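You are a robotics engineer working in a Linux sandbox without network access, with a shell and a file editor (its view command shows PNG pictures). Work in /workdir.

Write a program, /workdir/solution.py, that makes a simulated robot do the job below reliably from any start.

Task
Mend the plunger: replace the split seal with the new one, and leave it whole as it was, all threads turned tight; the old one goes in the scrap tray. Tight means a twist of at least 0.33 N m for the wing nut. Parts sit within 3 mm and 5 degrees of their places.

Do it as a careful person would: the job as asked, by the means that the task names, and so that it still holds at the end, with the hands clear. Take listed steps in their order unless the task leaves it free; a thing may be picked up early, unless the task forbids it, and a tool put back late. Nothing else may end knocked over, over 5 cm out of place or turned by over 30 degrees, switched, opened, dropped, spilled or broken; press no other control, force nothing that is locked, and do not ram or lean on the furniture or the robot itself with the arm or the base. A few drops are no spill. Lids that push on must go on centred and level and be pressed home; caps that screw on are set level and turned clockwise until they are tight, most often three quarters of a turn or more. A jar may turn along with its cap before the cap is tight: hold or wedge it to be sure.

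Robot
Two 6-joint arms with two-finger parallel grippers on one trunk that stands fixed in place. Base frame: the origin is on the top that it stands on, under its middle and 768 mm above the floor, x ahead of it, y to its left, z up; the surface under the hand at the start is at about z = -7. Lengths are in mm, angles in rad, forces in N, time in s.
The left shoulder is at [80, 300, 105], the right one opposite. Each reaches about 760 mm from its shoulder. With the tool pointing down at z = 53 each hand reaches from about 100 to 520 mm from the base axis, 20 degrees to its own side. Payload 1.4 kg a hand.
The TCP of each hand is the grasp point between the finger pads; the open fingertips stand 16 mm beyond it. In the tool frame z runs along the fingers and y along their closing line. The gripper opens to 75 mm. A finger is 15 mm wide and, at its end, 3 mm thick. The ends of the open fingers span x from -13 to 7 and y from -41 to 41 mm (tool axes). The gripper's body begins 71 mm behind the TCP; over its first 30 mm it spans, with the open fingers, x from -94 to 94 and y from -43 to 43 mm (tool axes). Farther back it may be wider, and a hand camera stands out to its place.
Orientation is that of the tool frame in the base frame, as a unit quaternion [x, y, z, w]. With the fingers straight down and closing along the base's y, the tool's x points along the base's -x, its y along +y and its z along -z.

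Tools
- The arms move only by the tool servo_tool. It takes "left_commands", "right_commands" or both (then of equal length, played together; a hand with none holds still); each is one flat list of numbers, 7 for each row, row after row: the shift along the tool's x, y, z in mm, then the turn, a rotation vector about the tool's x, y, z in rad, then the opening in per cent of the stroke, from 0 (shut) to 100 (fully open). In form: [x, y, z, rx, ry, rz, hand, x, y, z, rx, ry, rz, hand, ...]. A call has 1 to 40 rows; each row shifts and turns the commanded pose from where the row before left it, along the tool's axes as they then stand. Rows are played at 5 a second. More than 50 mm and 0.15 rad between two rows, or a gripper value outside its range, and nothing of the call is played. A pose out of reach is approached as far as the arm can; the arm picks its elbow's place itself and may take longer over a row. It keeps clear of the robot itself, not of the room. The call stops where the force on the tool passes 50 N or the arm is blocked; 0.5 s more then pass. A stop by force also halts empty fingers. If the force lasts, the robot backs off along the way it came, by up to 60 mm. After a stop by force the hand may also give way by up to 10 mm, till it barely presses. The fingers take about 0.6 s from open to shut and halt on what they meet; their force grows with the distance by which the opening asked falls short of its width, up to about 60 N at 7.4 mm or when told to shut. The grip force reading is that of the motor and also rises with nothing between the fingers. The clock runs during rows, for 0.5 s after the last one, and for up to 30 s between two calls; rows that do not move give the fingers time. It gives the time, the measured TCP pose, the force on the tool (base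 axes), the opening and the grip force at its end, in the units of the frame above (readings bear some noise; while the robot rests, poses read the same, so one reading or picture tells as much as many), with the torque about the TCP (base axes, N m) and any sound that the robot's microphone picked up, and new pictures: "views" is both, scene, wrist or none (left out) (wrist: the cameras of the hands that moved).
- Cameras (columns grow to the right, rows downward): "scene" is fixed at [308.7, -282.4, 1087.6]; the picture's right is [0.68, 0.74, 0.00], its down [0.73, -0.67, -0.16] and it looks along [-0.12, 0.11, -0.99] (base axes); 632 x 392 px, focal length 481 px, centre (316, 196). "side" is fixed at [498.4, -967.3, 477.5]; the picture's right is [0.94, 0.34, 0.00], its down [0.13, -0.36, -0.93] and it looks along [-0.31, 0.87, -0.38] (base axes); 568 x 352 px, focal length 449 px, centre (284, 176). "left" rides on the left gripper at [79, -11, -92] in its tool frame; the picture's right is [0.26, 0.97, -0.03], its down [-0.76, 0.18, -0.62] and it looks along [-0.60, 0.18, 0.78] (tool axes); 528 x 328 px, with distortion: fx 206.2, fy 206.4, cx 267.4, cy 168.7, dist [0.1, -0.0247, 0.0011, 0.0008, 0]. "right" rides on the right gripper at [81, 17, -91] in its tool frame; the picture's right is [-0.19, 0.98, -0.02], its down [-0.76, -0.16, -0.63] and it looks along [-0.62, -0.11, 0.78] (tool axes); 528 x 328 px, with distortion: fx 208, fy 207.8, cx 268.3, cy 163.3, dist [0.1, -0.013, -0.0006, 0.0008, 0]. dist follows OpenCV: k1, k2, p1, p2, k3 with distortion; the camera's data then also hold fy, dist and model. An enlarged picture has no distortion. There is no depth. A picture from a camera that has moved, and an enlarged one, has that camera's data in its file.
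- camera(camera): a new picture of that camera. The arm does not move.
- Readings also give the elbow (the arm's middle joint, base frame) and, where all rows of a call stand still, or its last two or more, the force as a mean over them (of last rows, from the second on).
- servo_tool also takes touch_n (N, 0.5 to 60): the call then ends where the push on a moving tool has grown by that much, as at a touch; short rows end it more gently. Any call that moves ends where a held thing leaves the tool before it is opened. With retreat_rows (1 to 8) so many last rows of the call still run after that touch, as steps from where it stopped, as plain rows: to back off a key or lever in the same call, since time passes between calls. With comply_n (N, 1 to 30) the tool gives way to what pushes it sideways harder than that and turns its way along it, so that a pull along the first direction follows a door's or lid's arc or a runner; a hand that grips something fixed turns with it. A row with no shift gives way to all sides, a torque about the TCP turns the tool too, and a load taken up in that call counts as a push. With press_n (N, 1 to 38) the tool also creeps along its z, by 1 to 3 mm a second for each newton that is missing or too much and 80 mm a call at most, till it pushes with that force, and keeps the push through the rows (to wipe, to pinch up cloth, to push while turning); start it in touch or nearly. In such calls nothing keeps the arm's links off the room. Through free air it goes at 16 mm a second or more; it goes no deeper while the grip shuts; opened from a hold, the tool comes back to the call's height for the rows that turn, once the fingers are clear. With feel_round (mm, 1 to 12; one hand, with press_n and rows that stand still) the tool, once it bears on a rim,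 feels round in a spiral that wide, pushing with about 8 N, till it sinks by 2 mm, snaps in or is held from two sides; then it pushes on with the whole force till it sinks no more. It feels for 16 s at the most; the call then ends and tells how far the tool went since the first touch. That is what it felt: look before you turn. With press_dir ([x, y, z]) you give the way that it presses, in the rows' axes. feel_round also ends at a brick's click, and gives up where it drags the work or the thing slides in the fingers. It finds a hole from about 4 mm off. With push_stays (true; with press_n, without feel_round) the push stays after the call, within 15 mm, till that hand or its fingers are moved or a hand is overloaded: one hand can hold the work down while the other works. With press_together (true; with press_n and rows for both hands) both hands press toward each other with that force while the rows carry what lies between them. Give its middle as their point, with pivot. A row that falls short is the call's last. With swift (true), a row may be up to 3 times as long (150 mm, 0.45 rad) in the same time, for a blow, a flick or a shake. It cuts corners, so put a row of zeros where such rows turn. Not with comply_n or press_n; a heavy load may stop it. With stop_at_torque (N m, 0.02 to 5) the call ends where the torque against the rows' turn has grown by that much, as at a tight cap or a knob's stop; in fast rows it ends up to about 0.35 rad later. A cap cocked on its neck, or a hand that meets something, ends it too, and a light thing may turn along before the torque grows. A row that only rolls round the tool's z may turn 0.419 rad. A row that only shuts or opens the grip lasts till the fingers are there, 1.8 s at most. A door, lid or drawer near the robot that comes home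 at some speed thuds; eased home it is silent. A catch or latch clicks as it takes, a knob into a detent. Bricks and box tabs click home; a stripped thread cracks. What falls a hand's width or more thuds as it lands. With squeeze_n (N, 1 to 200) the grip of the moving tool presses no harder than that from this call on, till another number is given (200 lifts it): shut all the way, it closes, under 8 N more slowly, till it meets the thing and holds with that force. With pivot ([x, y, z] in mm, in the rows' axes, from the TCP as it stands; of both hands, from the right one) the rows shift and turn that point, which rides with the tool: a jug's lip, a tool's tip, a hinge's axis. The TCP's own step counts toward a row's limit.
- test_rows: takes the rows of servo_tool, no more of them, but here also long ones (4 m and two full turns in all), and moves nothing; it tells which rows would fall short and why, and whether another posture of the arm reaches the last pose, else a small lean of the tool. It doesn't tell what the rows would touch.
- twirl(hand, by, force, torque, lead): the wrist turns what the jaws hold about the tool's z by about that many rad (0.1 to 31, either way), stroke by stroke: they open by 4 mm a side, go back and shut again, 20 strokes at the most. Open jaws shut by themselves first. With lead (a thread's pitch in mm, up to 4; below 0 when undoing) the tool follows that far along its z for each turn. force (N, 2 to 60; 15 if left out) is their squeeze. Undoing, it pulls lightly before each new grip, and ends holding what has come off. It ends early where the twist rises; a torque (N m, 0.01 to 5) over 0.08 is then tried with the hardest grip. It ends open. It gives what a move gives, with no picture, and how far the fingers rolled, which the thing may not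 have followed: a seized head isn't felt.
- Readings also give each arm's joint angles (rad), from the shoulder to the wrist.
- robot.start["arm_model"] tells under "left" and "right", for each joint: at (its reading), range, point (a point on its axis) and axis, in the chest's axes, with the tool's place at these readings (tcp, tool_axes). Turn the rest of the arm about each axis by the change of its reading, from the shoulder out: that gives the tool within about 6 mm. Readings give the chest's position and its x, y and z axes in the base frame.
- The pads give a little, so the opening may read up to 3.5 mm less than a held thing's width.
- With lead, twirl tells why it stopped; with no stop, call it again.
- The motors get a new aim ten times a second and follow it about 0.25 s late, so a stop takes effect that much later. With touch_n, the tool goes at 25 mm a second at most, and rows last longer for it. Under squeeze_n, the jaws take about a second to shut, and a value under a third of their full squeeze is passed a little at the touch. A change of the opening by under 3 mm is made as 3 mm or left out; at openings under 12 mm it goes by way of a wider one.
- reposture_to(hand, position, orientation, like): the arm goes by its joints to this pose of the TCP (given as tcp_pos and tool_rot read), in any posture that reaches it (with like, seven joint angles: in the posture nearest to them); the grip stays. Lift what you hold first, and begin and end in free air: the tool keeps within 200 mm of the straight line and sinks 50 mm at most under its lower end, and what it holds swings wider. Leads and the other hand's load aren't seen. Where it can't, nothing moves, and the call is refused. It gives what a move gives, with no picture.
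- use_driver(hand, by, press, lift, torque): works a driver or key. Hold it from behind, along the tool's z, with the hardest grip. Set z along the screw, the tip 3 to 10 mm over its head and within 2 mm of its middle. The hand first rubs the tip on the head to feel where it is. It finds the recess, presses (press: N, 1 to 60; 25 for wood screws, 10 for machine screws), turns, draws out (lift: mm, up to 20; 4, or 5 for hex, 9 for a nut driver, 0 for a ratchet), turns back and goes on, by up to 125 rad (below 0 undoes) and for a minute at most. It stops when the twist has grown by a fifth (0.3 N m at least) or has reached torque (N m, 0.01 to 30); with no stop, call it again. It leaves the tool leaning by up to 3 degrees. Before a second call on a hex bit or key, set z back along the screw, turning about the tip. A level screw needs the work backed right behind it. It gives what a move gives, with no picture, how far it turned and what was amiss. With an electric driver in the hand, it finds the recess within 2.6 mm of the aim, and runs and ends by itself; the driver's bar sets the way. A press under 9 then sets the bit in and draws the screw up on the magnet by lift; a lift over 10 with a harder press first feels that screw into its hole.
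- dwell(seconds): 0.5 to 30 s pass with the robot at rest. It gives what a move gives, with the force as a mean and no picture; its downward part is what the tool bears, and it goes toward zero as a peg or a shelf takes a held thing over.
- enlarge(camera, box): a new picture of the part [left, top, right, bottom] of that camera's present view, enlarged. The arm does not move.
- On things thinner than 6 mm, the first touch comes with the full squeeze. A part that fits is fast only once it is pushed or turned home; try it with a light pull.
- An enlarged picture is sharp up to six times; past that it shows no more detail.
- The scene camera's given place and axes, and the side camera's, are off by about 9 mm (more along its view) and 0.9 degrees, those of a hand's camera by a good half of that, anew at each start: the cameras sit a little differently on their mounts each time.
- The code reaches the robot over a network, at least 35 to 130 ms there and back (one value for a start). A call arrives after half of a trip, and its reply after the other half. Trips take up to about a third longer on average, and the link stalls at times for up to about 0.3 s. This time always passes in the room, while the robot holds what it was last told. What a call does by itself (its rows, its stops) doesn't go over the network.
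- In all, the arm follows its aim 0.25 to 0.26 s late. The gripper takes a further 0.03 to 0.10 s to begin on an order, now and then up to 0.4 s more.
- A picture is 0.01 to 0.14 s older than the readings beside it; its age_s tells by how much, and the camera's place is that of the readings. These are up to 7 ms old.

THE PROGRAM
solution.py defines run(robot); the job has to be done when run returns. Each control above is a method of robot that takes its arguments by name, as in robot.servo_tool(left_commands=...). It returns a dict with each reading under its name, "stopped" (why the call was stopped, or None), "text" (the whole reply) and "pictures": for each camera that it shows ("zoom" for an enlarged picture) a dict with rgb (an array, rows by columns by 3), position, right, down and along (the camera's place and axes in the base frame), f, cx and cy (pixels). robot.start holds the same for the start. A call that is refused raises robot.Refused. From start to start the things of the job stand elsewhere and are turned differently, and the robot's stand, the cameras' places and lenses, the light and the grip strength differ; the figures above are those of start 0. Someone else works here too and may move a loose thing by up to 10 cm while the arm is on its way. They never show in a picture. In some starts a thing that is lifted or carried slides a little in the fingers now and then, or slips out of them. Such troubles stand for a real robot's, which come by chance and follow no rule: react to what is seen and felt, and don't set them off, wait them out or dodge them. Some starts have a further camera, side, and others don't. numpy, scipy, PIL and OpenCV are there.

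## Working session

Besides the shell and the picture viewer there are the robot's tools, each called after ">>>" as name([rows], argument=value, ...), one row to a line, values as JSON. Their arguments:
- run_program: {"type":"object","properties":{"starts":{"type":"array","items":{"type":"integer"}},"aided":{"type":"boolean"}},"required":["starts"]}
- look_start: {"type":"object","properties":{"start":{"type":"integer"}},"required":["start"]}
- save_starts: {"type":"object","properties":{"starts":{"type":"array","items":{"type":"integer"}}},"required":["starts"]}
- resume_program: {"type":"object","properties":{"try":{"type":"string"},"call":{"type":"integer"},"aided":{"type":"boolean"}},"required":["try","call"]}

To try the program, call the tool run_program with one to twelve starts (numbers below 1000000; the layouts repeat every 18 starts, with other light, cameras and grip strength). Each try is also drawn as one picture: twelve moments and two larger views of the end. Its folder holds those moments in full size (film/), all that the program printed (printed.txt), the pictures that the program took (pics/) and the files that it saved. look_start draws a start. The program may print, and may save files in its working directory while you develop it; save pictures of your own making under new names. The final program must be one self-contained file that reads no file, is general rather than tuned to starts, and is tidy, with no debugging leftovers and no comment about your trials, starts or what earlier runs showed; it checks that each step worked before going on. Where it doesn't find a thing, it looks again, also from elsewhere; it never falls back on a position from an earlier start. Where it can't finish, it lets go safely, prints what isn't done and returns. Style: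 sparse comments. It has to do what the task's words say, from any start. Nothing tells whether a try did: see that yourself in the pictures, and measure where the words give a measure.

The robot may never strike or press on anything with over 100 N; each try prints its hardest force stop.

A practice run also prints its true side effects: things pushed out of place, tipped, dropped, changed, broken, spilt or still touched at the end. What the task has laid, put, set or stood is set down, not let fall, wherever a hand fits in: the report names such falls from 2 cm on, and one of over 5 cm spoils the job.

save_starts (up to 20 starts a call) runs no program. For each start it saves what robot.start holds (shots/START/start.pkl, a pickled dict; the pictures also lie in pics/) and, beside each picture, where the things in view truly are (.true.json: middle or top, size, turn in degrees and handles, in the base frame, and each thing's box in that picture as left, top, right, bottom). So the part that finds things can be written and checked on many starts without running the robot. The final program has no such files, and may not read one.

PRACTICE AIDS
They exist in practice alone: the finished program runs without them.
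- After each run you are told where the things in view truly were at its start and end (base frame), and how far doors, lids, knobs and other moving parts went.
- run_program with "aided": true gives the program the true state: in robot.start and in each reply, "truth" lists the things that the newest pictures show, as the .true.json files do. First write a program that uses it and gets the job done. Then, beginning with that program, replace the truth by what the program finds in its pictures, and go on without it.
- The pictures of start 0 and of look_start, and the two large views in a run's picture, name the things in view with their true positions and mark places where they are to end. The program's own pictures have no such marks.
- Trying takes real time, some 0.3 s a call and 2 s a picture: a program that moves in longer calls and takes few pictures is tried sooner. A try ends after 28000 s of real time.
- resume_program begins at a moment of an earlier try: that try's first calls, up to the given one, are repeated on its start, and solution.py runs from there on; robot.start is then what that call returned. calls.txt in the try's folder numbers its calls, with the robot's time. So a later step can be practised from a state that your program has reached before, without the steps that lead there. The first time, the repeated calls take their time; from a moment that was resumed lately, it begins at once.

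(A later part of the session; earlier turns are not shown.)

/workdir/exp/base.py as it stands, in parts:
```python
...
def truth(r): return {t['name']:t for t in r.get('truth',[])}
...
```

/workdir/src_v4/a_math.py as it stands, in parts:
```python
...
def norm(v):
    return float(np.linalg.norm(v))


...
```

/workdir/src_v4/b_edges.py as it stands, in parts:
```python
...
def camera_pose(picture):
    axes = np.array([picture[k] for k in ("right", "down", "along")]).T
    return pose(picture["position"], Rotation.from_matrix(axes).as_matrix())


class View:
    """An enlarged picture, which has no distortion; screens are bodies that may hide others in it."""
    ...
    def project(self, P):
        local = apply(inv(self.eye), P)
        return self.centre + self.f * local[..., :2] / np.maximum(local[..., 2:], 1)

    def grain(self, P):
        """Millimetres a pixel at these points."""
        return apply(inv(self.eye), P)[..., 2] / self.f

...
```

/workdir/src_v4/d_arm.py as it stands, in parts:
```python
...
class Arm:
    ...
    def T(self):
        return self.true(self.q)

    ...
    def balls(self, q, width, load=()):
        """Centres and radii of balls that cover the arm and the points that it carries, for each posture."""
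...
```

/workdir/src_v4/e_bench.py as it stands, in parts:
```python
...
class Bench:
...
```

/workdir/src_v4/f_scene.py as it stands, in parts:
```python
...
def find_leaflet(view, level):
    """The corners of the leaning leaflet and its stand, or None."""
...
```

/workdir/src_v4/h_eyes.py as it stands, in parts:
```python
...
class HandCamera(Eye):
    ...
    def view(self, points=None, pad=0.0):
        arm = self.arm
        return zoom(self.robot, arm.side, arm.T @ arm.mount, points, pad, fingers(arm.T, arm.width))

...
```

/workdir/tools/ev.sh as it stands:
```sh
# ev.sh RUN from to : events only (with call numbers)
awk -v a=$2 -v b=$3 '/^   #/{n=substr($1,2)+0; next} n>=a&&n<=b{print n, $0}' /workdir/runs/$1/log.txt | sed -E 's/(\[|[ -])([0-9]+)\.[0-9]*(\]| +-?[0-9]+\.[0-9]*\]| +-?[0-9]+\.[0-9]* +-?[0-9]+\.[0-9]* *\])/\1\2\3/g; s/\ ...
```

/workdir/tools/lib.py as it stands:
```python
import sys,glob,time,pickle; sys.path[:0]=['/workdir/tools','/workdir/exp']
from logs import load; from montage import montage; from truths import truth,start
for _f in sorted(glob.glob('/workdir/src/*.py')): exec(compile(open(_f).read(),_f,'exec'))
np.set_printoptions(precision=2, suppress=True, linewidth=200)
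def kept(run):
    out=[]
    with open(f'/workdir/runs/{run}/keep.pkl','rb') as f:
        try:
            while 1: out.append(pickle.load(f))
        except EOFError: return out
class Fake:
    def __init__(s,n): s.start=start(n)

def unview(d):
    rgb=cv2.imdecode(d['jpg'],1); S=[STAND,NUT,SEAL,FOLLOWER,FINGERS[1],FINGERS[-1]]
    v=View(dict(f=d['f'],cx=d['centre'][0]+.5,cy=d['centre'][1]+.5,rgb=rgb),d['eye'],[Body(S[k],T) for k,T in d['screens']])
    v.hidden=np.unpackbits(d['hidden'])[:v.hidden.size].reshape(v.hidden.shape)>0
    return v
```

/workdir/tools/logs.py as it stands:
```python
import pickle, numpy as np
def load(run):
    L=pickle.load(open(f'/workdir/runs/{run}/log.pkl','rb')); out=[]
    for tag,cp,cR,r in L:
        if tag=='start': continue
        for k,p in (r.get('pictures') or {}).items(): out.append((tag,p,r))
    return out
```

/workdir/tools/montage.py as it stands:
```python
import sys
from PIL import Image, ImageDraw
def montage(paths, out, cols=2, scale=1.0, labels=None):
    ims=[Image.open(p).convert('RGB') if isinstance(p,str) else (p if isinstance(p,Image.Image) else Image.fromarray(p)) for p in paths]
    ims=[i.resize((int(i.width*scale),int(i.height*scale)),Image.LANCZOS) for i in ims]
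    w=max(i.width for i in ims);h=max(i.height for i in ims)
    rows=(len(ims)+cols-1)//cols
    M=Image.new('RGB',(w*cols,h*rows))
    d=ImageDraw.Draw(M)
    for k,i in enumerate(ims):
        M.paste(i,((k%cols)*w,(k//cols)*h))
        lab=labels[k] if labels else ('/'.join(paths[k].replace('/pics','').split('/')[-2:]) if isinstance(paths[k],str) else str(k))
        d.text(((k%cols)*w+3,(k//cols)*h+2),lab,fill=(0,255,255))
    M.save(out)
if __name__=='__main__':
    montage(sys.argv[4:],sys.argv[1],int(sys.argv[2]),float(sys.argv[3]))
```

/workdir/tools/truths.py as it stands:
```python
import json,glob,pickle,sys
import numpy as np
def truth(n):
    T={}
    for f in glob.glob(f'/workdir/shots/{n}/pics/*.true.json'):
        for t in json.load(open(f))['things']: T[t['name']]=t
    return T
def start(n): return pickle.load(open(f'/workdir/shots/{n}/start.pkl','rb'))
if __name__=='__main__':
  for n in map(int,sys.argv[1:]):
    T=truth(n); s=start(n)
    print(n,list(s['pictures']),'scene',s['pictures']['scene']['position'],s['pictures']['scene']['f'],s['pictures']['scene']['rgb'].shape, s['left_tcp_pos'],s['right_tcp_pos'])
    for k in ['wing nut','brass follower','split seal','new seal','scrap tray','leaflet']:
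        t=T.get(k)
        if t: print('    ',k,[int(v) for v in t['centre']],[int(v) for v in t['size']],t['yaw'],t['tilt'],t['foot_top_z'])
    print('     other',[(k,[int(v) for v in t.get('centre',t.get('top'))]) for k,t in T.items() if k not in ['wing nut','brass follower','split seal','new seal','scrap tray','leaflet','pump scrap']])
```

>>> run_program(starts=[29,65,119,155,299,353,425,479,533,281,407,461], aided=true)

```text
start 29: the program ran to its end; ended at 656 s after 391 calls; force stops 0; side effects: none; picture: runs/035_start29/film.png
truly, at the start (base frame, mm): new seal middle [300.0, -3.0, 5.0], turned 62.0 degrees; brass follower middle [363.0, 106.0, 73.0], turned -180.0 degrees; wing nut middle [363.0, 106.0, 94.0], turned 88.0 degrees; split seal middle [363.0, 106.0, 66.0], turned -180.0 degrees; pump scrap top [597.0, 210.0, 2.0], turned 162.0 degrees; leaflet middle [478.0, -142.0, 112.0], turned 77.0 degrees; scrap tray middle [597.0, 210.0, 10.0], turned 162.0 degrees; soap box middle [769.0, -333.0, 24.0], turned -154.0 degrees; mosquito coil box middle [913.0, -297.0, 52.0], turned 178.0 degrees
truly, at the end (base frame, mm): new seal middle [363.0, 106.0, 66.0], turned 82.0 degrees; brass follower middle [363.0, 107.0, 73.0], turned -173.0 degrees; wing nut middle [363.0, 106.0, 93.0], turned -111.0 degrees; split seal middle [597.0, 211.0, 9.0], turned 72.0 degrees; pump scrap top [597.0, 210.0, 2.0], turned 162.0 degrees; leaflet middle [461.0, -218.0, 112.0], turned 81.0 degrees; soap box middle [769.0, -333.0, 24.0], turned -154.0 degrees; scrap tray middle [597.0, 210.0, 10.0], turned 162.0 degrees; mosquito coil box middle [913.0, -297.0, 52.0], turned 178.0 degrees
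The plunger is mended.

start 65: the program ran to its end; ended at 695 s after 421 calls; force stops 2, the hardest at 50 N; side effects: none; picture: runs/035_start65/film.png
truly, at the start (base frame, mm): new seal middle [300.0, -3.0, 5.0], turned 62.0 degrees; brass follower middle [363.0, 106.0, 73.0], turned -180.0 degrees; wing nut middle [363.0, 106.0, 94.0], turned 88.0 degrees; split seal middle [363.0, 106.0, 66.0], turned -180.0 degrees; pump scrap top [597.0, 210.0, 2.0], turned 162.0 degrees; leaflet middle [437.0, -136.0, 112.0], turned 92.0 degrees; scrap tray middle [597.0, 210.0, 10.0], turned 162.0 degrees; soap box middle [769.0, -333.0, 24.0], turned -154.0 degrees; mosquito coil box middle [913.0, -297.0, 52.0], turned 178.0 degrees
truly, at the end (base frame, mm): new seal middle [363.0, 107.0, 66.0], turned 59.0 degrees; brass follower middle [363.0, 106.0, 73.0], turned -176.0 degrees; wing nut middle [363.0, 106.0, 93.0], turned -112.0 degrees; split seal middle [599.0, 214.0, 9.0], turned -50.0 degrees; pump scrap top [597.0, 210.0, 2.0], turned 162.0 degrees; leaflet middle [288.0, -219.0, 112.0], turned 176.0 degrees; soap box middle [769.0, -333.0, 24.0], turned -154.0 degrees; pump barrel middle [-134.0, -190.0, 123.0], turned 169.0 degrees; mosquito coil box middle [913.0, -297.0, 52.0], turned 178.0 degrees
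The plunger is mended.

start 119: the program ran to its end; ended at 696 s after 418 calls; force stops 0; side effects: none; picture: runs/035_start119/film.png
truly, at the start (base frame, mm): new seal middle [300.0, -3.0, 6.0], turned 62.0 degrees; brass follower middle [363.0, 106.0, 76.0], turned -180.0 degrees; wing nut middle [363.0, 106.0, 98.0], turned 88.0 degrees; split seal middle [363.0, 106.0, 69.0], turned -180.0 degrees; pump scrap top [597.0, 210.0, 2.0], turned 162.0 degrees; leaflet middle [393.0, -136.0, 117.0], turned -174.0 degrees; scrap tray middle [597.0, 210.0, 10.0], turned 162.0 degrees; soap box middle [769.0, -333.0, 25.0], turned -154.0 degrees
truly, at the end (base frame, mm): new seal middle [362.0, 106.0, 69.0], turned 38.0 degrees; brass follower middle [363.0, 107.0, 76.0], turned -89.0 degrees; wing nut middle [363.0, 106.0, 97.0], turned -112.0 degrees; split seal middle [601.0, 214.0, 9.0], turned -49.0 degrees; pump scrap top [597.0, 210.0, 2.0], turned 162.0 degrees; leaflet middle [393.0, -136.0, 117.0], turned -174.0 degrees; soap box middle [769.0, -333.0, 25.0], turned -154.0 degrees; pump barrel middle [-134.0, -190.0, 123.0], turned 169.0 degrees
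The plunger is mended.

start 155: the program ran to its end; ended at 737 s after 423 calls; force stops 0; side effects: none; picture: runs/035_start155/film.png
truly, at the start (base frame, mm): new seal middle [300.0, -3.0, 5.0], turned 62.0 degrees; brass follower middle [363.0, 106.0, 73.0], turned -180.0 degrees; wing nut middle [363.0, 106.0, 94.0], turned 88.0 degrees; split seal middle [363.0, 106.0, 66.0], turned -180.0 degrees; pump scrap top [597.0, 210.0, 2.0], turned 162.0 degrees; leaflet middle [416.0, -214.0, 112.0], turned 131.0 degrees; scrap tray middle [597.0, 210.0, 10.0], turned 162.0 degrees; pump barrel middle [-134.0, -190.0, 123.0], turned 169.0 degrees
truly, at the end (base frame, mm): new seal middle [362.0, 107.0, 66.0], turned 147.0 degrees; brass follower middle [363.0, 106.0, 73.0], turned -177.0 degrees; wing nut middle [363.0, 106.0, 93.0], turned -114.0 degrees; split seal middle [598.0, 208.0, 9.0], turned -50.0 degrees; pump scrap top [597.0, 210.0, 2.0], turned 162.0 degrees; leaflet middle [416.0, -214.0, 112.0], turned 131.0 degrees; pump barrel middle [-134.0, -190.0, 123.0], turned 169.0 degrees
The plunger is mended.

start 299: the program ran to its end; ended at 190 s after 131 calls; force stops 0; side effects: none; picture: runs/035_start299/film.png
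truly, at the start (base frame, mm): new seal middle [300.0, -3.0, 6.0], turned 62.0 degrees; brass follower middle [363.0, 106.0, 76.0], turned -180.0 degrees; wing nut middle [363.0, 106.0, 98.0], turned 76.0 degrees; split seal middle [363.0, 106.0, 69.0], turned -180.0 degrees; pump scrap top [815.0, 286.0, 2.0], turned -148.0 degrees; leaflet middle [498.0, 296.0, 15.0], turned -58.0 degrees; soap box middle [769.0, -333.0, 25.0], turned -154.0 degrees; scrap tray middle [815.0, 286.0, 10.0], turned -148.0 degrees
truly, at the end (base frame, mm): new seal middle [300.0, -3.0, 6.0], turned 62.0 degrees; brass follower middle [363.0, 106.0, 76.0], turned -180.0 degrees; wing nut middle [363.0, 106.0, 98.0], turned 76.0 degrees; split seal middle [363.0, 106.0, 69.0], turned -180.0 degrees; pump scrap top [815.0, 286.0, 2.0], turned -148.0 degrees; soap box middle [769.0, -333.0, 25.0], turned -154.0 degrees
Gave up, because the plunger or the scrap tray is nowhere to be seen. Not done: find the plunger and the scrap tray, measure the plunger, find the new seal, take the wing nut off, take the follower off, put the split seal in the scrap tray, fit the new seal, put the follower back, screw the wing nut tight, withdraw the hand.

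start 353: the program ran to its end; ended at 677 s after 399 calls; force stops 0; side effects: none; picture: runs/035_start353/film.png
truly, at the start (base frame, mm): new seal middle [300.0, -3.0, 5.0], turned 62.0 degrees; brass follower middle [363.0, 106.0, 73.0], turned -180.0 degrees; wing nut middle [363.0, 106.0, 94.0], turned 88.0 degrees; split seal middle [363.0, 106.0, 66.0], turned -180.0 degrees; pump scrap top [597.0, 210.0, 2.0], turned 162.0 degrees; scrap tray middle [597.0, 210.0, 10.0], turned 162.0 degrees; leaflet middle [417.0, -106.0, 118.0], turned 89.0 degrees; pump barrel middle [-134.0, -190.0, 123.0], turned 169.0 degrees
truly, at the end (base frame, mm): new seal middle [363.0, 107.0, 66.0], turned 69.0 degrees; brass follower middle [363.0, 106.0, 73.0], turned 176.0 degrees; wing nut middle [363.0, 106.0, 93.0], turned -112.0 degrees; split seal middle [597.0, 214.0, 9.0], turned 101.0 degrees; pump scrap top [597.0, 210.0, 2.0], turned 162.0 degrees; leaflet middle [330.0, -195.0, 112.0], turned 176.0 degrees; pump barrel middle [-134.0, -190.0, 123.0], turned 169.0 degrees
The plunger is mended.

start 425: the program ran to its end; ended at 677 s after 382 calls; force stops 0; side effects: plunger leaflet is still touched; picture: runs/035_start425/film.png
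truly, at the start (base frame, mm): new seal middle [300.0, -3.0, 5.0], turned 62.0 degrees; brass follower middle [363.0, 106.0, 73.0], turned -180.0 degrees; wing nut middle [363.0, 106.0, 94.0], turned 88.0 degrees; split seal middle [363.0, 106.0, 66.0], turned -180.0 degrees; pump scrap top [597.0, 210.0, 2.0], turned 162.0 degrees; leaflet middle [374.0, -231.0, 132.0], turned 166.0 degrees; scrap tray middle [597.0, 210.0, 10.0], turned 162.0 degrees; pump barrel middle [-134.0, -190.0, 123.0], turned 169.0 degrees
truly, at the end (base frame, mm): new seal middle [362.0, 107.0, 66.0], turned 84.0 degrees; brass follower middle [363.0, 107.0, 73.0], turned -177.0 degrees; wing nut middle [363.0, 106.0, 93.0], turned -111.0 degrees; split seal middle [601.0, 209.0, 9.0], turned 100.0 degrees; pump scrap top [597.0, 210.0, 2.0], turned 162.0 degrees; leaflet middle [374.0, -232.0, 132.0], turned 166.0 degrees; scrap tray middle [597.0, 210.0, 10.0], turned 162.0 degrees; pump barrel middle [-134.0, -190.0, 123.0], turned 169.0 degrees
The plunger is mended.

start 479: the program ran to its end; ended at 767 s after 426 calls; force stops 0; side effects: none; picture: runs/035_start479/film.png
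truly, at the start (base frame, mm): new seal middle [372.0, 155.0, 7.0], turned 153.0 degrees; brass follower middle [243.0, 268.0, 95.0], turned -90.0 degrees; wing nut middle [243.0, 268.0, 122.0], turned -158.0 degrees; split seal middle [243.0, 268.0, 86.0], turned -90.0 degrees; pump scrap top [142.0, 517.0, 2.0], turned -108.0 degrees; pump barrel middle [580.0, -254.0, 151.0], turned -101.0 degrees; leaflet middle [606.0, 234.0, 146.0], turned -98.0 degrees; scrap tray middle [142.0, 517.0, 12.0], turned -108.0 degrees
truly, at the end (base frame, mm): new seal middle [242.0, 268.0, 86.0], turned 161.0 degrees; brass follower middle [243.0, 268.0, 95.0], turned -88.0 degrees; wing nut middle [243.0, 268.0, 121.0], turned 100.0 degrees; split seal middle [131.0, 525.0, 12.0], turned -64.0 degrees; pump scrap top [142.0, 517.0, 2.0], turned -108.0 degrees; scrap tray middle [142.0, 517.0, 12.0], turned -108.0 degrees; pump barrel middle [580.0, -254.0, 151.0], turned -101.0 degrees
The plunger is mended.

start 533: the program ran to its end; ended at 714 s after 399 calls; force stops 0; side effects: plunger leaflet is still touched; picture: runs/035_start533/film.png
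truly, at the start (base frame, mm): new seal middle [300.0, -3.0, 5.0], turned 62.0 degrees; brass follower middle [363.0, 106.0, 73.0], turned -180.0 degrees; wing nut middle [363.0, 106.0, 94.0], turned 88.0 degrees; split seal middle [363.0, 106.0, 66.0], turned -180.0 degrees; pump scrap top [597.0, 210.0, 2.0], turned 162.0 degrees; leaflet middle [345.0, -117.0, 185.0], turned -96.0 degrees; scrap tray middle [597.0, 210.0, 10.0], turned 162.0 degrees; soap box middle [769.0, -333.0, 24.0], turned -154.0 degrees
truly, at the end (base frame, mm): new seal middle [363.0, 106.0, 66.0], turned 18.0 degrees; brass follower middle [363.0, 106.0, 73.0], turned -141.0 degrees; wing nut middle [363.0, 106.0, 93.0], turned 85.0 degrees; split seal middle [596.0, 212.0, 9.0], turned -7.0 degrees; pump scrap top [596.0, 210.0, 2.0], turned 162.0 degrees; leaflet middle [305.0, -128.0, 185.0], turned 73.0 degrees; soap box middle [769.0, -333.0, 24.0], turned -154.0 degrees; pump barrel middle [-134.0, -190.0, 123.0], turned 169.0 degrees
The plunger is mended.

start 281: the program ran to its end; ended at 759 s after 424 calls; force stops 0; side effects: none; picture: runs/035_start281/film.png
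truly, at the start (base frame, mm): new seal middle [300.0, -3.0, 5.0], turned 62.0 degrees; brass follower middle [363.0, 106.0, 73.0], turned -180.0 degrees; wing nut middle [363.0, 106.0, 94.0], turned 88.0 degrees; split seal middle [363.0, 106.0, 66.0], turned -180.0 degrees; pump scrap top [597.0, 210.0, 2.0], turned 162.0 degrees; leaflet middle [414.0, -207.0, 112.0], turned 113.0 degrees; scrap tray middle [597.0, 210.0, 10.0], turned 162.0 degrees; soap box middle [769.0, -333.0, 24.0], turned -154.0 degrees; mosquito coil box middle [913.0, -297.0, 52.0], turned 178.0 degrees
truly, at the end (base frame, mm): new seal middle [363.0, 106.0, 66.0], turned 39.0 degrees; brass follower middle [362.0, 106.0, 73.0], turned 168.0 degrees; wing nut middle [363.0, 106.0, 93.0], turned -126.0 degrees; split seal middle [603.0, 208.0, 9.0], turned -51.0 degrees; pump scrap top [598.0, 209.0, 2.0], turned 162.0 degrees; leaflet middle [414.0, -207.0, 112.0], turned 113.0 degrees; soap box middle [769.0, -333.0, 24.0], turned -154.0 degrees; mosquito coil box middle [913.0, -297.0, 52.0], turned 178.0 degrees; pump barrel middle [-134.0, -190.0, 123.0], turned 169.0 degrees
The plunger is mended.

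start 407: the program ran to its end; ended at 894 s after 696 calls; force stops 0; side effects: none; picture: runs/035_start407/film.png
truly, at the start (base frame, mm): new seal middle [300.0, -3.0, 5.0], turned 62.0 degrees; brass follower middle [363.0, 106.0, 73.0], turned -180.0 degrees; wing nut middle [363.0, 106.0, 94.0], turned 88.0 degrees; split seal middle [363.0, 106.0, 66.0], turned -180.0 degrees; pump scrap top [597.0, 210.0, 2.0], turned 162.0 degrees; soap box middle [769.0, -333.0, 24.0], turned -154.0 degrees; leaflet middle [374.0, -230.0, 112.0], turned 145.0 degrees; scrap tray middle [597.0, 210.0, 10.0], turned 162.0 degrees; mosquito coil box middle [913.0, -297.0, 52.0], turned 178.0 degrees
truly, at the end (base frame, mm): new seal middle [300.0, -3.0, 5.0], turned 62.0 degrees; brass follower middle [395.0, 224.0, 12.0], turned -158.0 degrees; wing nut middle [178.0, 72.0, 7.0], turned -65.0 degrees; split seal middle [395.0, 224.0, 5.0], turned -158.0 degrees; pump scrap top [597.0, 210.0, 2.0], turned 162.0 degrees; soap box middle [769.0, -333.0, 24.0], turned -154.0 degrees; leaflet middle [374.0, -230.0, 112.0], turned 145.0 degrees; mosquito coil box middle [913.0, -297.0, 52.0], turned 178.0 degrees; pump barrel middle [-134.0, -190.0, 123.0], turned 169.0 degrees
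Gave up, because the split seal is nowhere to be seen. Not done: put the split seal in the scrap tray, fit the new seal, put the follower back, screw the wing nut tight, withdraw the hand.

start 461: the program ran to its end; ended at 733 s after 412 calls; force stops 0; side effects: none; picture: runs/035_start461/film.png
truly, at the start (base frame, mm): new seal middle [300.0, -3.0, 5.0], turned 62.0 degrees; brass follower middle [363.0, 106.0, 73.0], turned -180.0 degrees; wing nut middle [363.0, 106.0, 94.0], turned 88.0 degrees; split seal middle [363.0, 106.0, 66.0], turned -180.0 degrees; pump scrap top [597.0, 210.0, 2.0], turned 162.0 degrees; leaflet middle [392.0, -212.0, 112.0], turned 119.0 degrees; scrap tray middle [597.0, 210.0, 10.0], turned 162.0 degrees; pump barrel middle [-134.0, -190.0, 123.0], turned 169.0 degrees
truly, at the end (base frame, mm): new seal middle [362.0, 106.0, 66.0], turned 110.0 degrees; brass follower middle [363.0, 106.0, 73.0], turned 173.0 degrees; wing nut middle [363.0, 106.0, 93.0], turned -110.0 degrees; split seal middle [596.0, 210.0, 9.0], turned 100.0 degrees; pump scrap top [597.0, 211.0, 2.0], turned 162.0 degrees; leaflet middle [392.0, -212.0, 112.0], turned 119.0 degrees; pump barrel middle [-134.0, -190.0, 123.0], turned 169.0 degrees
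The plunger is mended.
```

```bash
cd /workdir; grep -h -A3 "nut entered" runs/035_*/log.txt | grep -E "^pull|entered" | cut -c1-17 | tr '\n' ' '; echo; grep -h clings runs/02[3-9]_*/log.txt runs/035_*/log.txt | cut -c8-12 | sort | tr '\n' ' '; echo; grep -n clings runs/035_start407/log.txt; sh tools/ev.sh 035_start407 120 175 170; ls runs/035_start407/*clings*
```

```text
nut entered 4.013 pull 8 0.48633607 nut entered 3.502 pull 8 0.63164288 nut entered 4.825 pull 8 0.99602847 nut entered 4.080 pull 8 0.52395892 nut entered 4.153 pull 8 0.77148648 nut entered 4.950 pull 8 0.74566695 nut entered 4.532 pull 8 0.51720296 nut entered 3.377 pull 8 0.70019217 nut entered 4.141 pull 8 0.28520051 nut entered 4.258 pull 8 0.69397167 
0.14  0.15  0.19  0.20  0.21  0.21  0.21  0.21  0.22  0.23  0.23  0.24  0.24  0.24  0.25  0.25  0.25  0.25  0.25  0.26  0.26  0.26  0.27  0.27  0.27  0.27  0.27  0.27  0.27  0.27  0.27  0.27  0.28  0.28  0.28  0.28  0.28  0.29  0.29  0.29  0.29  0.29  0.29  0.29  0.29  0.29  0.30  0.30  0.30  0.30  0.30  0.30  0.30  0.30  0.30  0.30  0.30  0.30  0.30  0.31  0.31  0.31  0.31  0.31  0.31  0.32  0.32  0.32  0.32  0.32  0.32  0.33  0.33  0.34  0.34  0.34  0.34  0.35  0.35  0.35  0.36  0.37  0.38  0.41  0.47  0.52  0.53  0.75  0.78  0.93  0.93  0.95  0.95  0.96  0.97  0.97  0.97  1.00  
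148:clings 0.53 TRUE [362.0, 105.0, 110.0] t18 TRUE [362.0, 105.0, 123.0] t0
123 inspect follower on the post [-0.3 1.2 -0.7 | 0 0.2 0.2] 0.90 0.92 off seat [-0.0 -0.1 0.1 | 0 -0.0 0] tilt 0 TRUE [363, 106, 73] t0
134 held follower [0.4 -0.4 -0.2 | -0 0.2 0] tilt 1 0.77 TRUE [362, 105, 122] t0
134 clings 0.53 TRUE [362, 105, 110] t18 TRUE [362, 105, 123] t0
134 choose [383 231.13 27.33] 0 442 60
134 park lean 59.99999999999999 room [85.08 74.62 86.67 80.84 76. 68.73 79.49 71.46 73.33 71 61.04 66.9 ]
134 travel [383 231.13 52.33] 163 19
146 rec hand follower [383 230.09 10.53] tilt 0 0.81 0.81 TRUE [395, 224, 12] t0
146 STEP put the split seal in the scrap tray
146 choose [355 109.88 117.39] 0 0 15
146 travel [355 109.88 117.39] 180 18
150 inspect split seal on the post [-1.2 0.1 -0.1 | 0 -0.1 0.1] 0.84 0.40 off seat [-0.1 -0.2 -0.0 | -0 -0.0 0] tilt 0 TRUE [395, 224, 5] t0
150 TROUBLE the split seal is not on the plunger
154 choose [355 109.88 134.7 ] 0 8 15
154 travel [355 109.88 134.7 ] 12 2
157 inspect split seal on the post [-0.4 -0.3 0.1 | 0 -0.1 -0] 0.91 0.28 off seat [0.0 0.0 0.0 | -0 -0.0 0] tilt 0 TRUE [395, 224, 5] t0
157 choose [ 94 103.04 177.5 ] 0 264 38
157 travel [ 94 103.04 177.5 ] 90 15
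161 rec Scene split seal [386 227.07 9.97] tilt 162 0.73 0.00 TRUE [395, 224, 5] t0
161 rec Scene split seal [329 84.42 21.68] tilt 106 0.16 0.47 TRUE [395, 224, 5] t0
161 rec Scene split seal [352 122.38 31.81] tilt 103 0.18 0.58 TRUE [395, 224, 5] t0
161 rec Scene split seal [293 -0.33 0.32] tilt 0 0.94 0.00 TRUE [395, 224, 5] t0
161 rec Scene split seal [142 93.21 20.09] tilt 74 0.14 0.22 TRUE [395, 224, 5] t0
161 rec Scene split seal [ 244 -166.44 20.42] tilt 106 0.31 0.50 TRUE [395, 224, 5] t0
161 choose [440 100. 122.5] -105 114 16
161 travel [440 100. 122.5] 135 21
171 rec hand split seal [387 228.61 2.91] tilt 0 0.74 0.00 TRUE [395, 224, 5] t0
171 rec hand split seal [296 1.59 3.71] tilt 1 0.84 0.00 TRUE [395, 224, 5] t0
171 rec hand split seal [387 228.82 2.18] tilt 0 0.79 0.00 TRUE [395, 224, 5] t0
171 rec hand split seal [296 1.23 3.34] tilt 0 0.81 0.00 TRUE [395, 224, 5] t0
171 rec hand split seal [ 345 -112.97 14.17] tilt 150 0.20 0.47 TRUE [395, 224, 5] t0
171 rec hand split seal [184 77.43 5.69] tilt 174 0.17 0.00 TRUE [395, 224, 5] t0
171 choose [395 177.94 122.5 ] -105 110 16
171 travel [395 177.94 122.5 ] 40 6
runs/035_start407/v026_136_clings.jpg
```

```bash
cd /workdir && grep clings runs/02[3-9]_*/log.txt runs/035_*/log.txt | awk '$2>0.4' | cut -c1-130; grep -E "^   #1(2[89]|3[0-6]) " runs/035_start407/log.txt | cut -c1-190 | sed -E 's/ +/ /g'; cd runs/035_start407; ls v02[5-9]* v03[0-9]* | tr '\n' ' '; python3 /workdir/tools/montage.py /tmp/m.png 3 0.8 v025* v026* v027* v032*
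```

```text
runs/024_start31/log.txt:clings 0.41 TRUE [235.0, 166.0, 75.0] t10 TRUE [395.0, 428.0, 33.0] t109
runs/024_start31/log.txt:clings 0.52 TRUE [235.0, 166.0, 75.0] t10 TRUE [365.0, 420.0, 35.0] t109
runs/024_start33/log.txt:clings 0.97 TRUE [349.0, 213.0, 129.0] t0 TRUE [349.0, 213.0, 137.0] t0
runs/025_start23/log.txt:clings 0.93 TRUE [341.0, -204.0, 130.0] t3 TRUE [340.0, -204.0, 138.0] t3
runs/025_start23/log.txt:clings 0.93 TRUE [336.0, -206.0, 125.0] t1 TRUE [336.0, -206.0, 133.0] t1
runs/025_start23/log.txt:clings 0.47 TRUE [337.0, -206.0, 94.0] t8 TRUE [403.0, -439.0, 27.0] t108
runs/025_start25/log.txt:clings 1.00 TRUE [203.0, -237.0, 109.0] t0 TRUE [203.0, -237.0, 116.0] t0
runs/028_start42/log.txt:clings 0.96 TRUE [238.0, -44.0, 122.0] t0 TRUE [238.0, -44.0, 129.0] t0
runs/028_start42/log.txt:clings 0.97 TRUE [239.0, -47.0, 116.0] t0 TRUE [239.0, -47.0, 124.0] t0
runs/028_start42/log.txt:clings 0.95 TRUE [239.0, -46.0, 118.0] t0 TRUE [239.0, -46.0, 125.0] t0
runs/028_start42/log.txt:clings 0.78 TRUE [237.0, -46.0, 111.0] t15 TRUE [237.0, -45.0, 124.0] t1
runs/028_start43/log.txt:clings 0.97 TRUE [201.0, -238.0, 107.0] t0 TRUE [201.0, -238.0, 114.0] t0
runs/028_start43/log.txt:clings 0.95 TRUE [200.0, -237.0, 105.0] t1 TRUE [200.0, -237.0, 112.0] t0
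runs/029_start53/log.txt:clings 0.75 TRUE [407.0, -256.0, 124.0] t18 TRUE [407.0, -256.0, 138.0] t2
runs/035_start407/log.txt:clings 0.53 TRUE [362.0, 105.0, 110.0] t18 TRUE [362.0, 105.0, 123.0] t0
 #128 t=230 settle<grip_on_post n=1 p=[354.3 110.9 87.4] roll=-0 err=[-0.7 -0.1 -1.1 | -0.0 0.1 -0.0] F=[-1.4 -0.8 -1.1] T=[-0.01 0. 0.03] w=34.3 g=0.1 
 #129 t=231 settle<grip_on_post n=1 p=[354.8 110.3 88.6] roll=-0 err=[-0.2 -0.6 0.1 | -0.2 -0.0 -0.1] F=[-2.5 2. -1. ] T=[ 0.02 0.03 -0.01] w=34.3 g=0.0 
 #130 t=232 settle<grip_on_post n=1 p=[355.1 111.5 89.2] roll=-0 err=[0.1 0.5 0.6 | -0.0 -0.0 0.1] F=[-0.5 0.1 0.2] T=[0.03 0.03 0.01] w=34.3 g=0.1 
 #131 t=234 jaws<close_on n=2 p=[356. 110.7 90.3] roll=-0 err=[1.0 -0.3 1.7 | -0.2 -0.1 -0.0] F=[ 1.3 -0.5 -0.3] T=[ 0.02 0.01 -0.01] w=24.2 g=34.3 {'squeeze_n': 40.0} 
 #132 t=242 rise<take n=74 p=[355.4 109.9 96.1] roll=-0 err=[0.6 -0.9 -4.5 | 0.2 0.3 -0.1] F=[-1.6 1. -2.8] T=[-0.05 0.02 -0.05] w=24.2 g=34.3 
 #133 t=250 rise<take n=74 p=[355.8 109.8 106.5] roll=-0 err=[0.8 -1.0 -4.2 | 0.2 0.3 -0.1] F=[-1.6 0.4 -3.6] T=[-0.05 0.02 -0.01] w=24.2 g=34.0 
 #134 t=252 rise<lift_off n=10 p=[355.8 109.9 139.1] roll=-0 err=[0.8 -0.9 -1.1 | -0.1 0.0 -0.0] F=[-5.1 2.3 -4. ] T=[-0.07 -0.01 0.05] w=24.2 g=34.7 
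v025_135_held.jpg v026_136_clings.jpg v027_147_sight.jpg v028_151_inspect.jpg v029_158_inspect.jpg v030_162_marks.jpg v031_163_sight.jpg v032_164_sight.jpg v033_165_sight.jpg v034_166_sight.jpg v035_167_sight.jpg v036_168_sight.jpg v037_172_marks.jpg v038_173_sight.jpg v039_174_sight.jpg 
```

View /tmp/m.png

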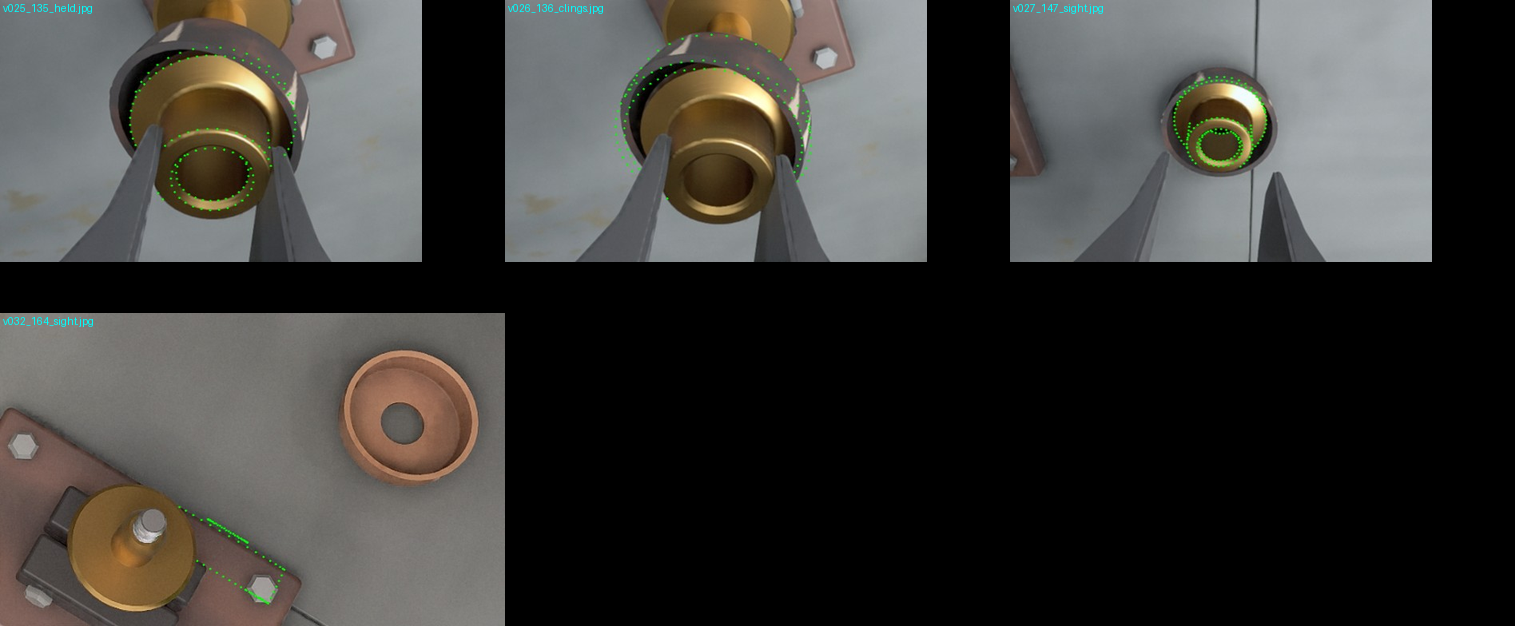

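```bash
cd /workdir && cat tools/t7.py; nproc; cat > tools/t12.py <<'EOF'
import sys; sys.path.insert(0,'/workdir/tools')
from lib import *
import lib, multiprocessing as mp
def one(n):
    s=start(n); T=truth(n); out=f'{n}({n%18})'; got=[]
    lib.say=lambda *a: got.append(a)
    bench=Bench(Fake(n)); bad=False
    for cam in ('scene','side'):
        if cam not in s['pictures']: continue
        p=s['pictures'][cam]; view=View(p,camera_pose(p)); mask=np.zeros(view.hidden.shape,np.uint8)
        for arm in bench.arms:
            (c,),r=arm.balls(arm.q,arm.width)
            for px,rad in zip(view.project(c),(r+15)/np.maximum(view.grain(c),.1)): cv2.circle(mask,[int(v) for v in px],int(rad),1,-1)
        view.hidden=mask>0; view.tones-=np.median(view.tones,axis=(0,1))
        find_leaflet(view,-4.0); _,score,b=got[-1]
        mid=b[:2]+0.5*b[3]*b[4]*np.array([-np.sin(b[2]),np.cos(b[2])])
        err=np.linalg.norm(mid-T['leaflet']['centre'][:2]) if 'leaflet' in T else -1
        out+=f' {cam} {score:.2f} err {err:.0f}'
        if cam=='scene':
            bad=score<.5 or err>45
            if not bad: return
    return out
if __name__=='__main__':
    cv2.setNumThreads(1)
    with mp.Pool() as P:
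        for o in P.map(one,sorted(int(d.split('/')[-1]) for d in glob.glob('/workdir/shots/*'))):
            if o: print(o)
EOF
OMP_NUM_THREADS=1 OPENBLAS_NUM_THREADS=1 timeout 560 python3 tools/t12.py
```

```text
exec(open('/workdir/tools/lib.py').read())
say=lambda *a: print(*a,end=' ')
def whole(n):
    R=Fake(n); p=R.start['pictures']['scene']; v=View(p,camera_pose(p)); m=np.zeros(v.hidden.shape,np.uint8)
    for side in ('left','right'):
        a=Arm(R,side); (C,),r=a.balls(a.q,a.width)
        for c,rr in zip(C,r): cv2.circle(m,tuple(np.rint(v.project(c)).astype(int).tolist()),int((rr+15)/v.grain(c)),1,-1)
    v.hidden=m>0; G=v.ground(0); mid=(np.abs(G[...,0]-250)<200)&(np.abs(G[...,1])<350)&~v.hidden
    v.tones-=np.median(v.tones[mid],0); return v
if __name__=='__main__':
  ims=[]
  for n in range(36):
    v=whole(n); t=time.time(); print(n,end=' '); L=find_leaflet(v,-4); print(round(time.time()-t,1))
    v.rgb=v.rgb.copy(); v.rgb[v.hidden]//=2; ims.append(cv2.resize(draw(v,clouds=[] if L is None else [L]),None,fx=.5,fy=.5,interpolation=cv2.INTER_AREA))
  montage(ims,'view/m.png',6)
2
3(3) scene 0.52 err 808 side 0.65 err 33
8(8) scene 0.69 err 47 side 0.67 err 1382
10(10) scene 0.85 err 50 side 0.69 err 16
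29(11) scene 0.40 err 619 side 0.43 err 116
65(11) scene 0.47 err 602 side 0.47 err 1158
137(11) scene 0.48 err 819 side 0.48 err 2508
263(11) scene 0.63 err 1198 side 0.48 err 552
299(11) scene 0.43 err 227 side 0.49 err 767
317(11) scene 0.52 err 256 side 0.49 err 871
353(11) scene 0.47 err 1099 side 0.44 err 730
425(11) scene 0.44 err 512 side 0.49 err 788
533(11) scene 0.47 err 610 side 0.45 err 519
1016(8) scene 0.43 err 761 side 0.64 err 23
1032(6) scene 0.81 err 47 side 0.67 err 1335
1034(8) scene 0.46 err 824 side 0.61 err 1181
1065(3) scene 0.52 err 767 side 0.74 err 19
1069(7) scene 0.65 err 61 side 0.72 err 38
1070(8) scene 0.44 err 788 side 0.71 err 14
```

```bash
cd /workdir && ls runs/035_start425/film | tr '\n' ' '; python3 tools/montage.py /tmp/m.png 3 0.8 shots/425/pics/000_side.png shots/425/pics/000_right.png $(ls runs/035_start425/film/* | tail -1) shots/533/pics/000_side.png shots/533/pics/000_right.png $(ls runs/035_start533/film/* | tail -1); python3 - <<'EOF'
import sys,glob,numpy as np
sys.path.insert(0,'/workdir/tools')
from truths import *
for n in sorted(int(d.split('/')[-1]) for d in glob.glob('/workdir/shots/*')):
    s=start(n)
    for side in ('left','right'):
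        F=np.array(s[side+'_wrist_force'])
        if np.linalg.norm(F)>2.6 or n in(425,533) and side=='right': print(n,n%18,side,F,s[side+'_torque'],s[side+'_tcp_pos'])
EOF
```

```text
00_0s.png 01_29s.png 02_68s.png 03_96s.png 04_127s.png 05_164s.png 06_220s.png 07_279s.png 08_350s.png 09_434s.png 10_568s.png 11_677s.png 425 11 right [ 0.9 -1.1  0.3] [0.09, -0.01, -0.05] [304.4, -298.4, 128.1]
533 11 right [ 0.3 -0.1 -0.7] [0.0, 0.02, 0.02] [397.7, -298.7, 121.9]
```

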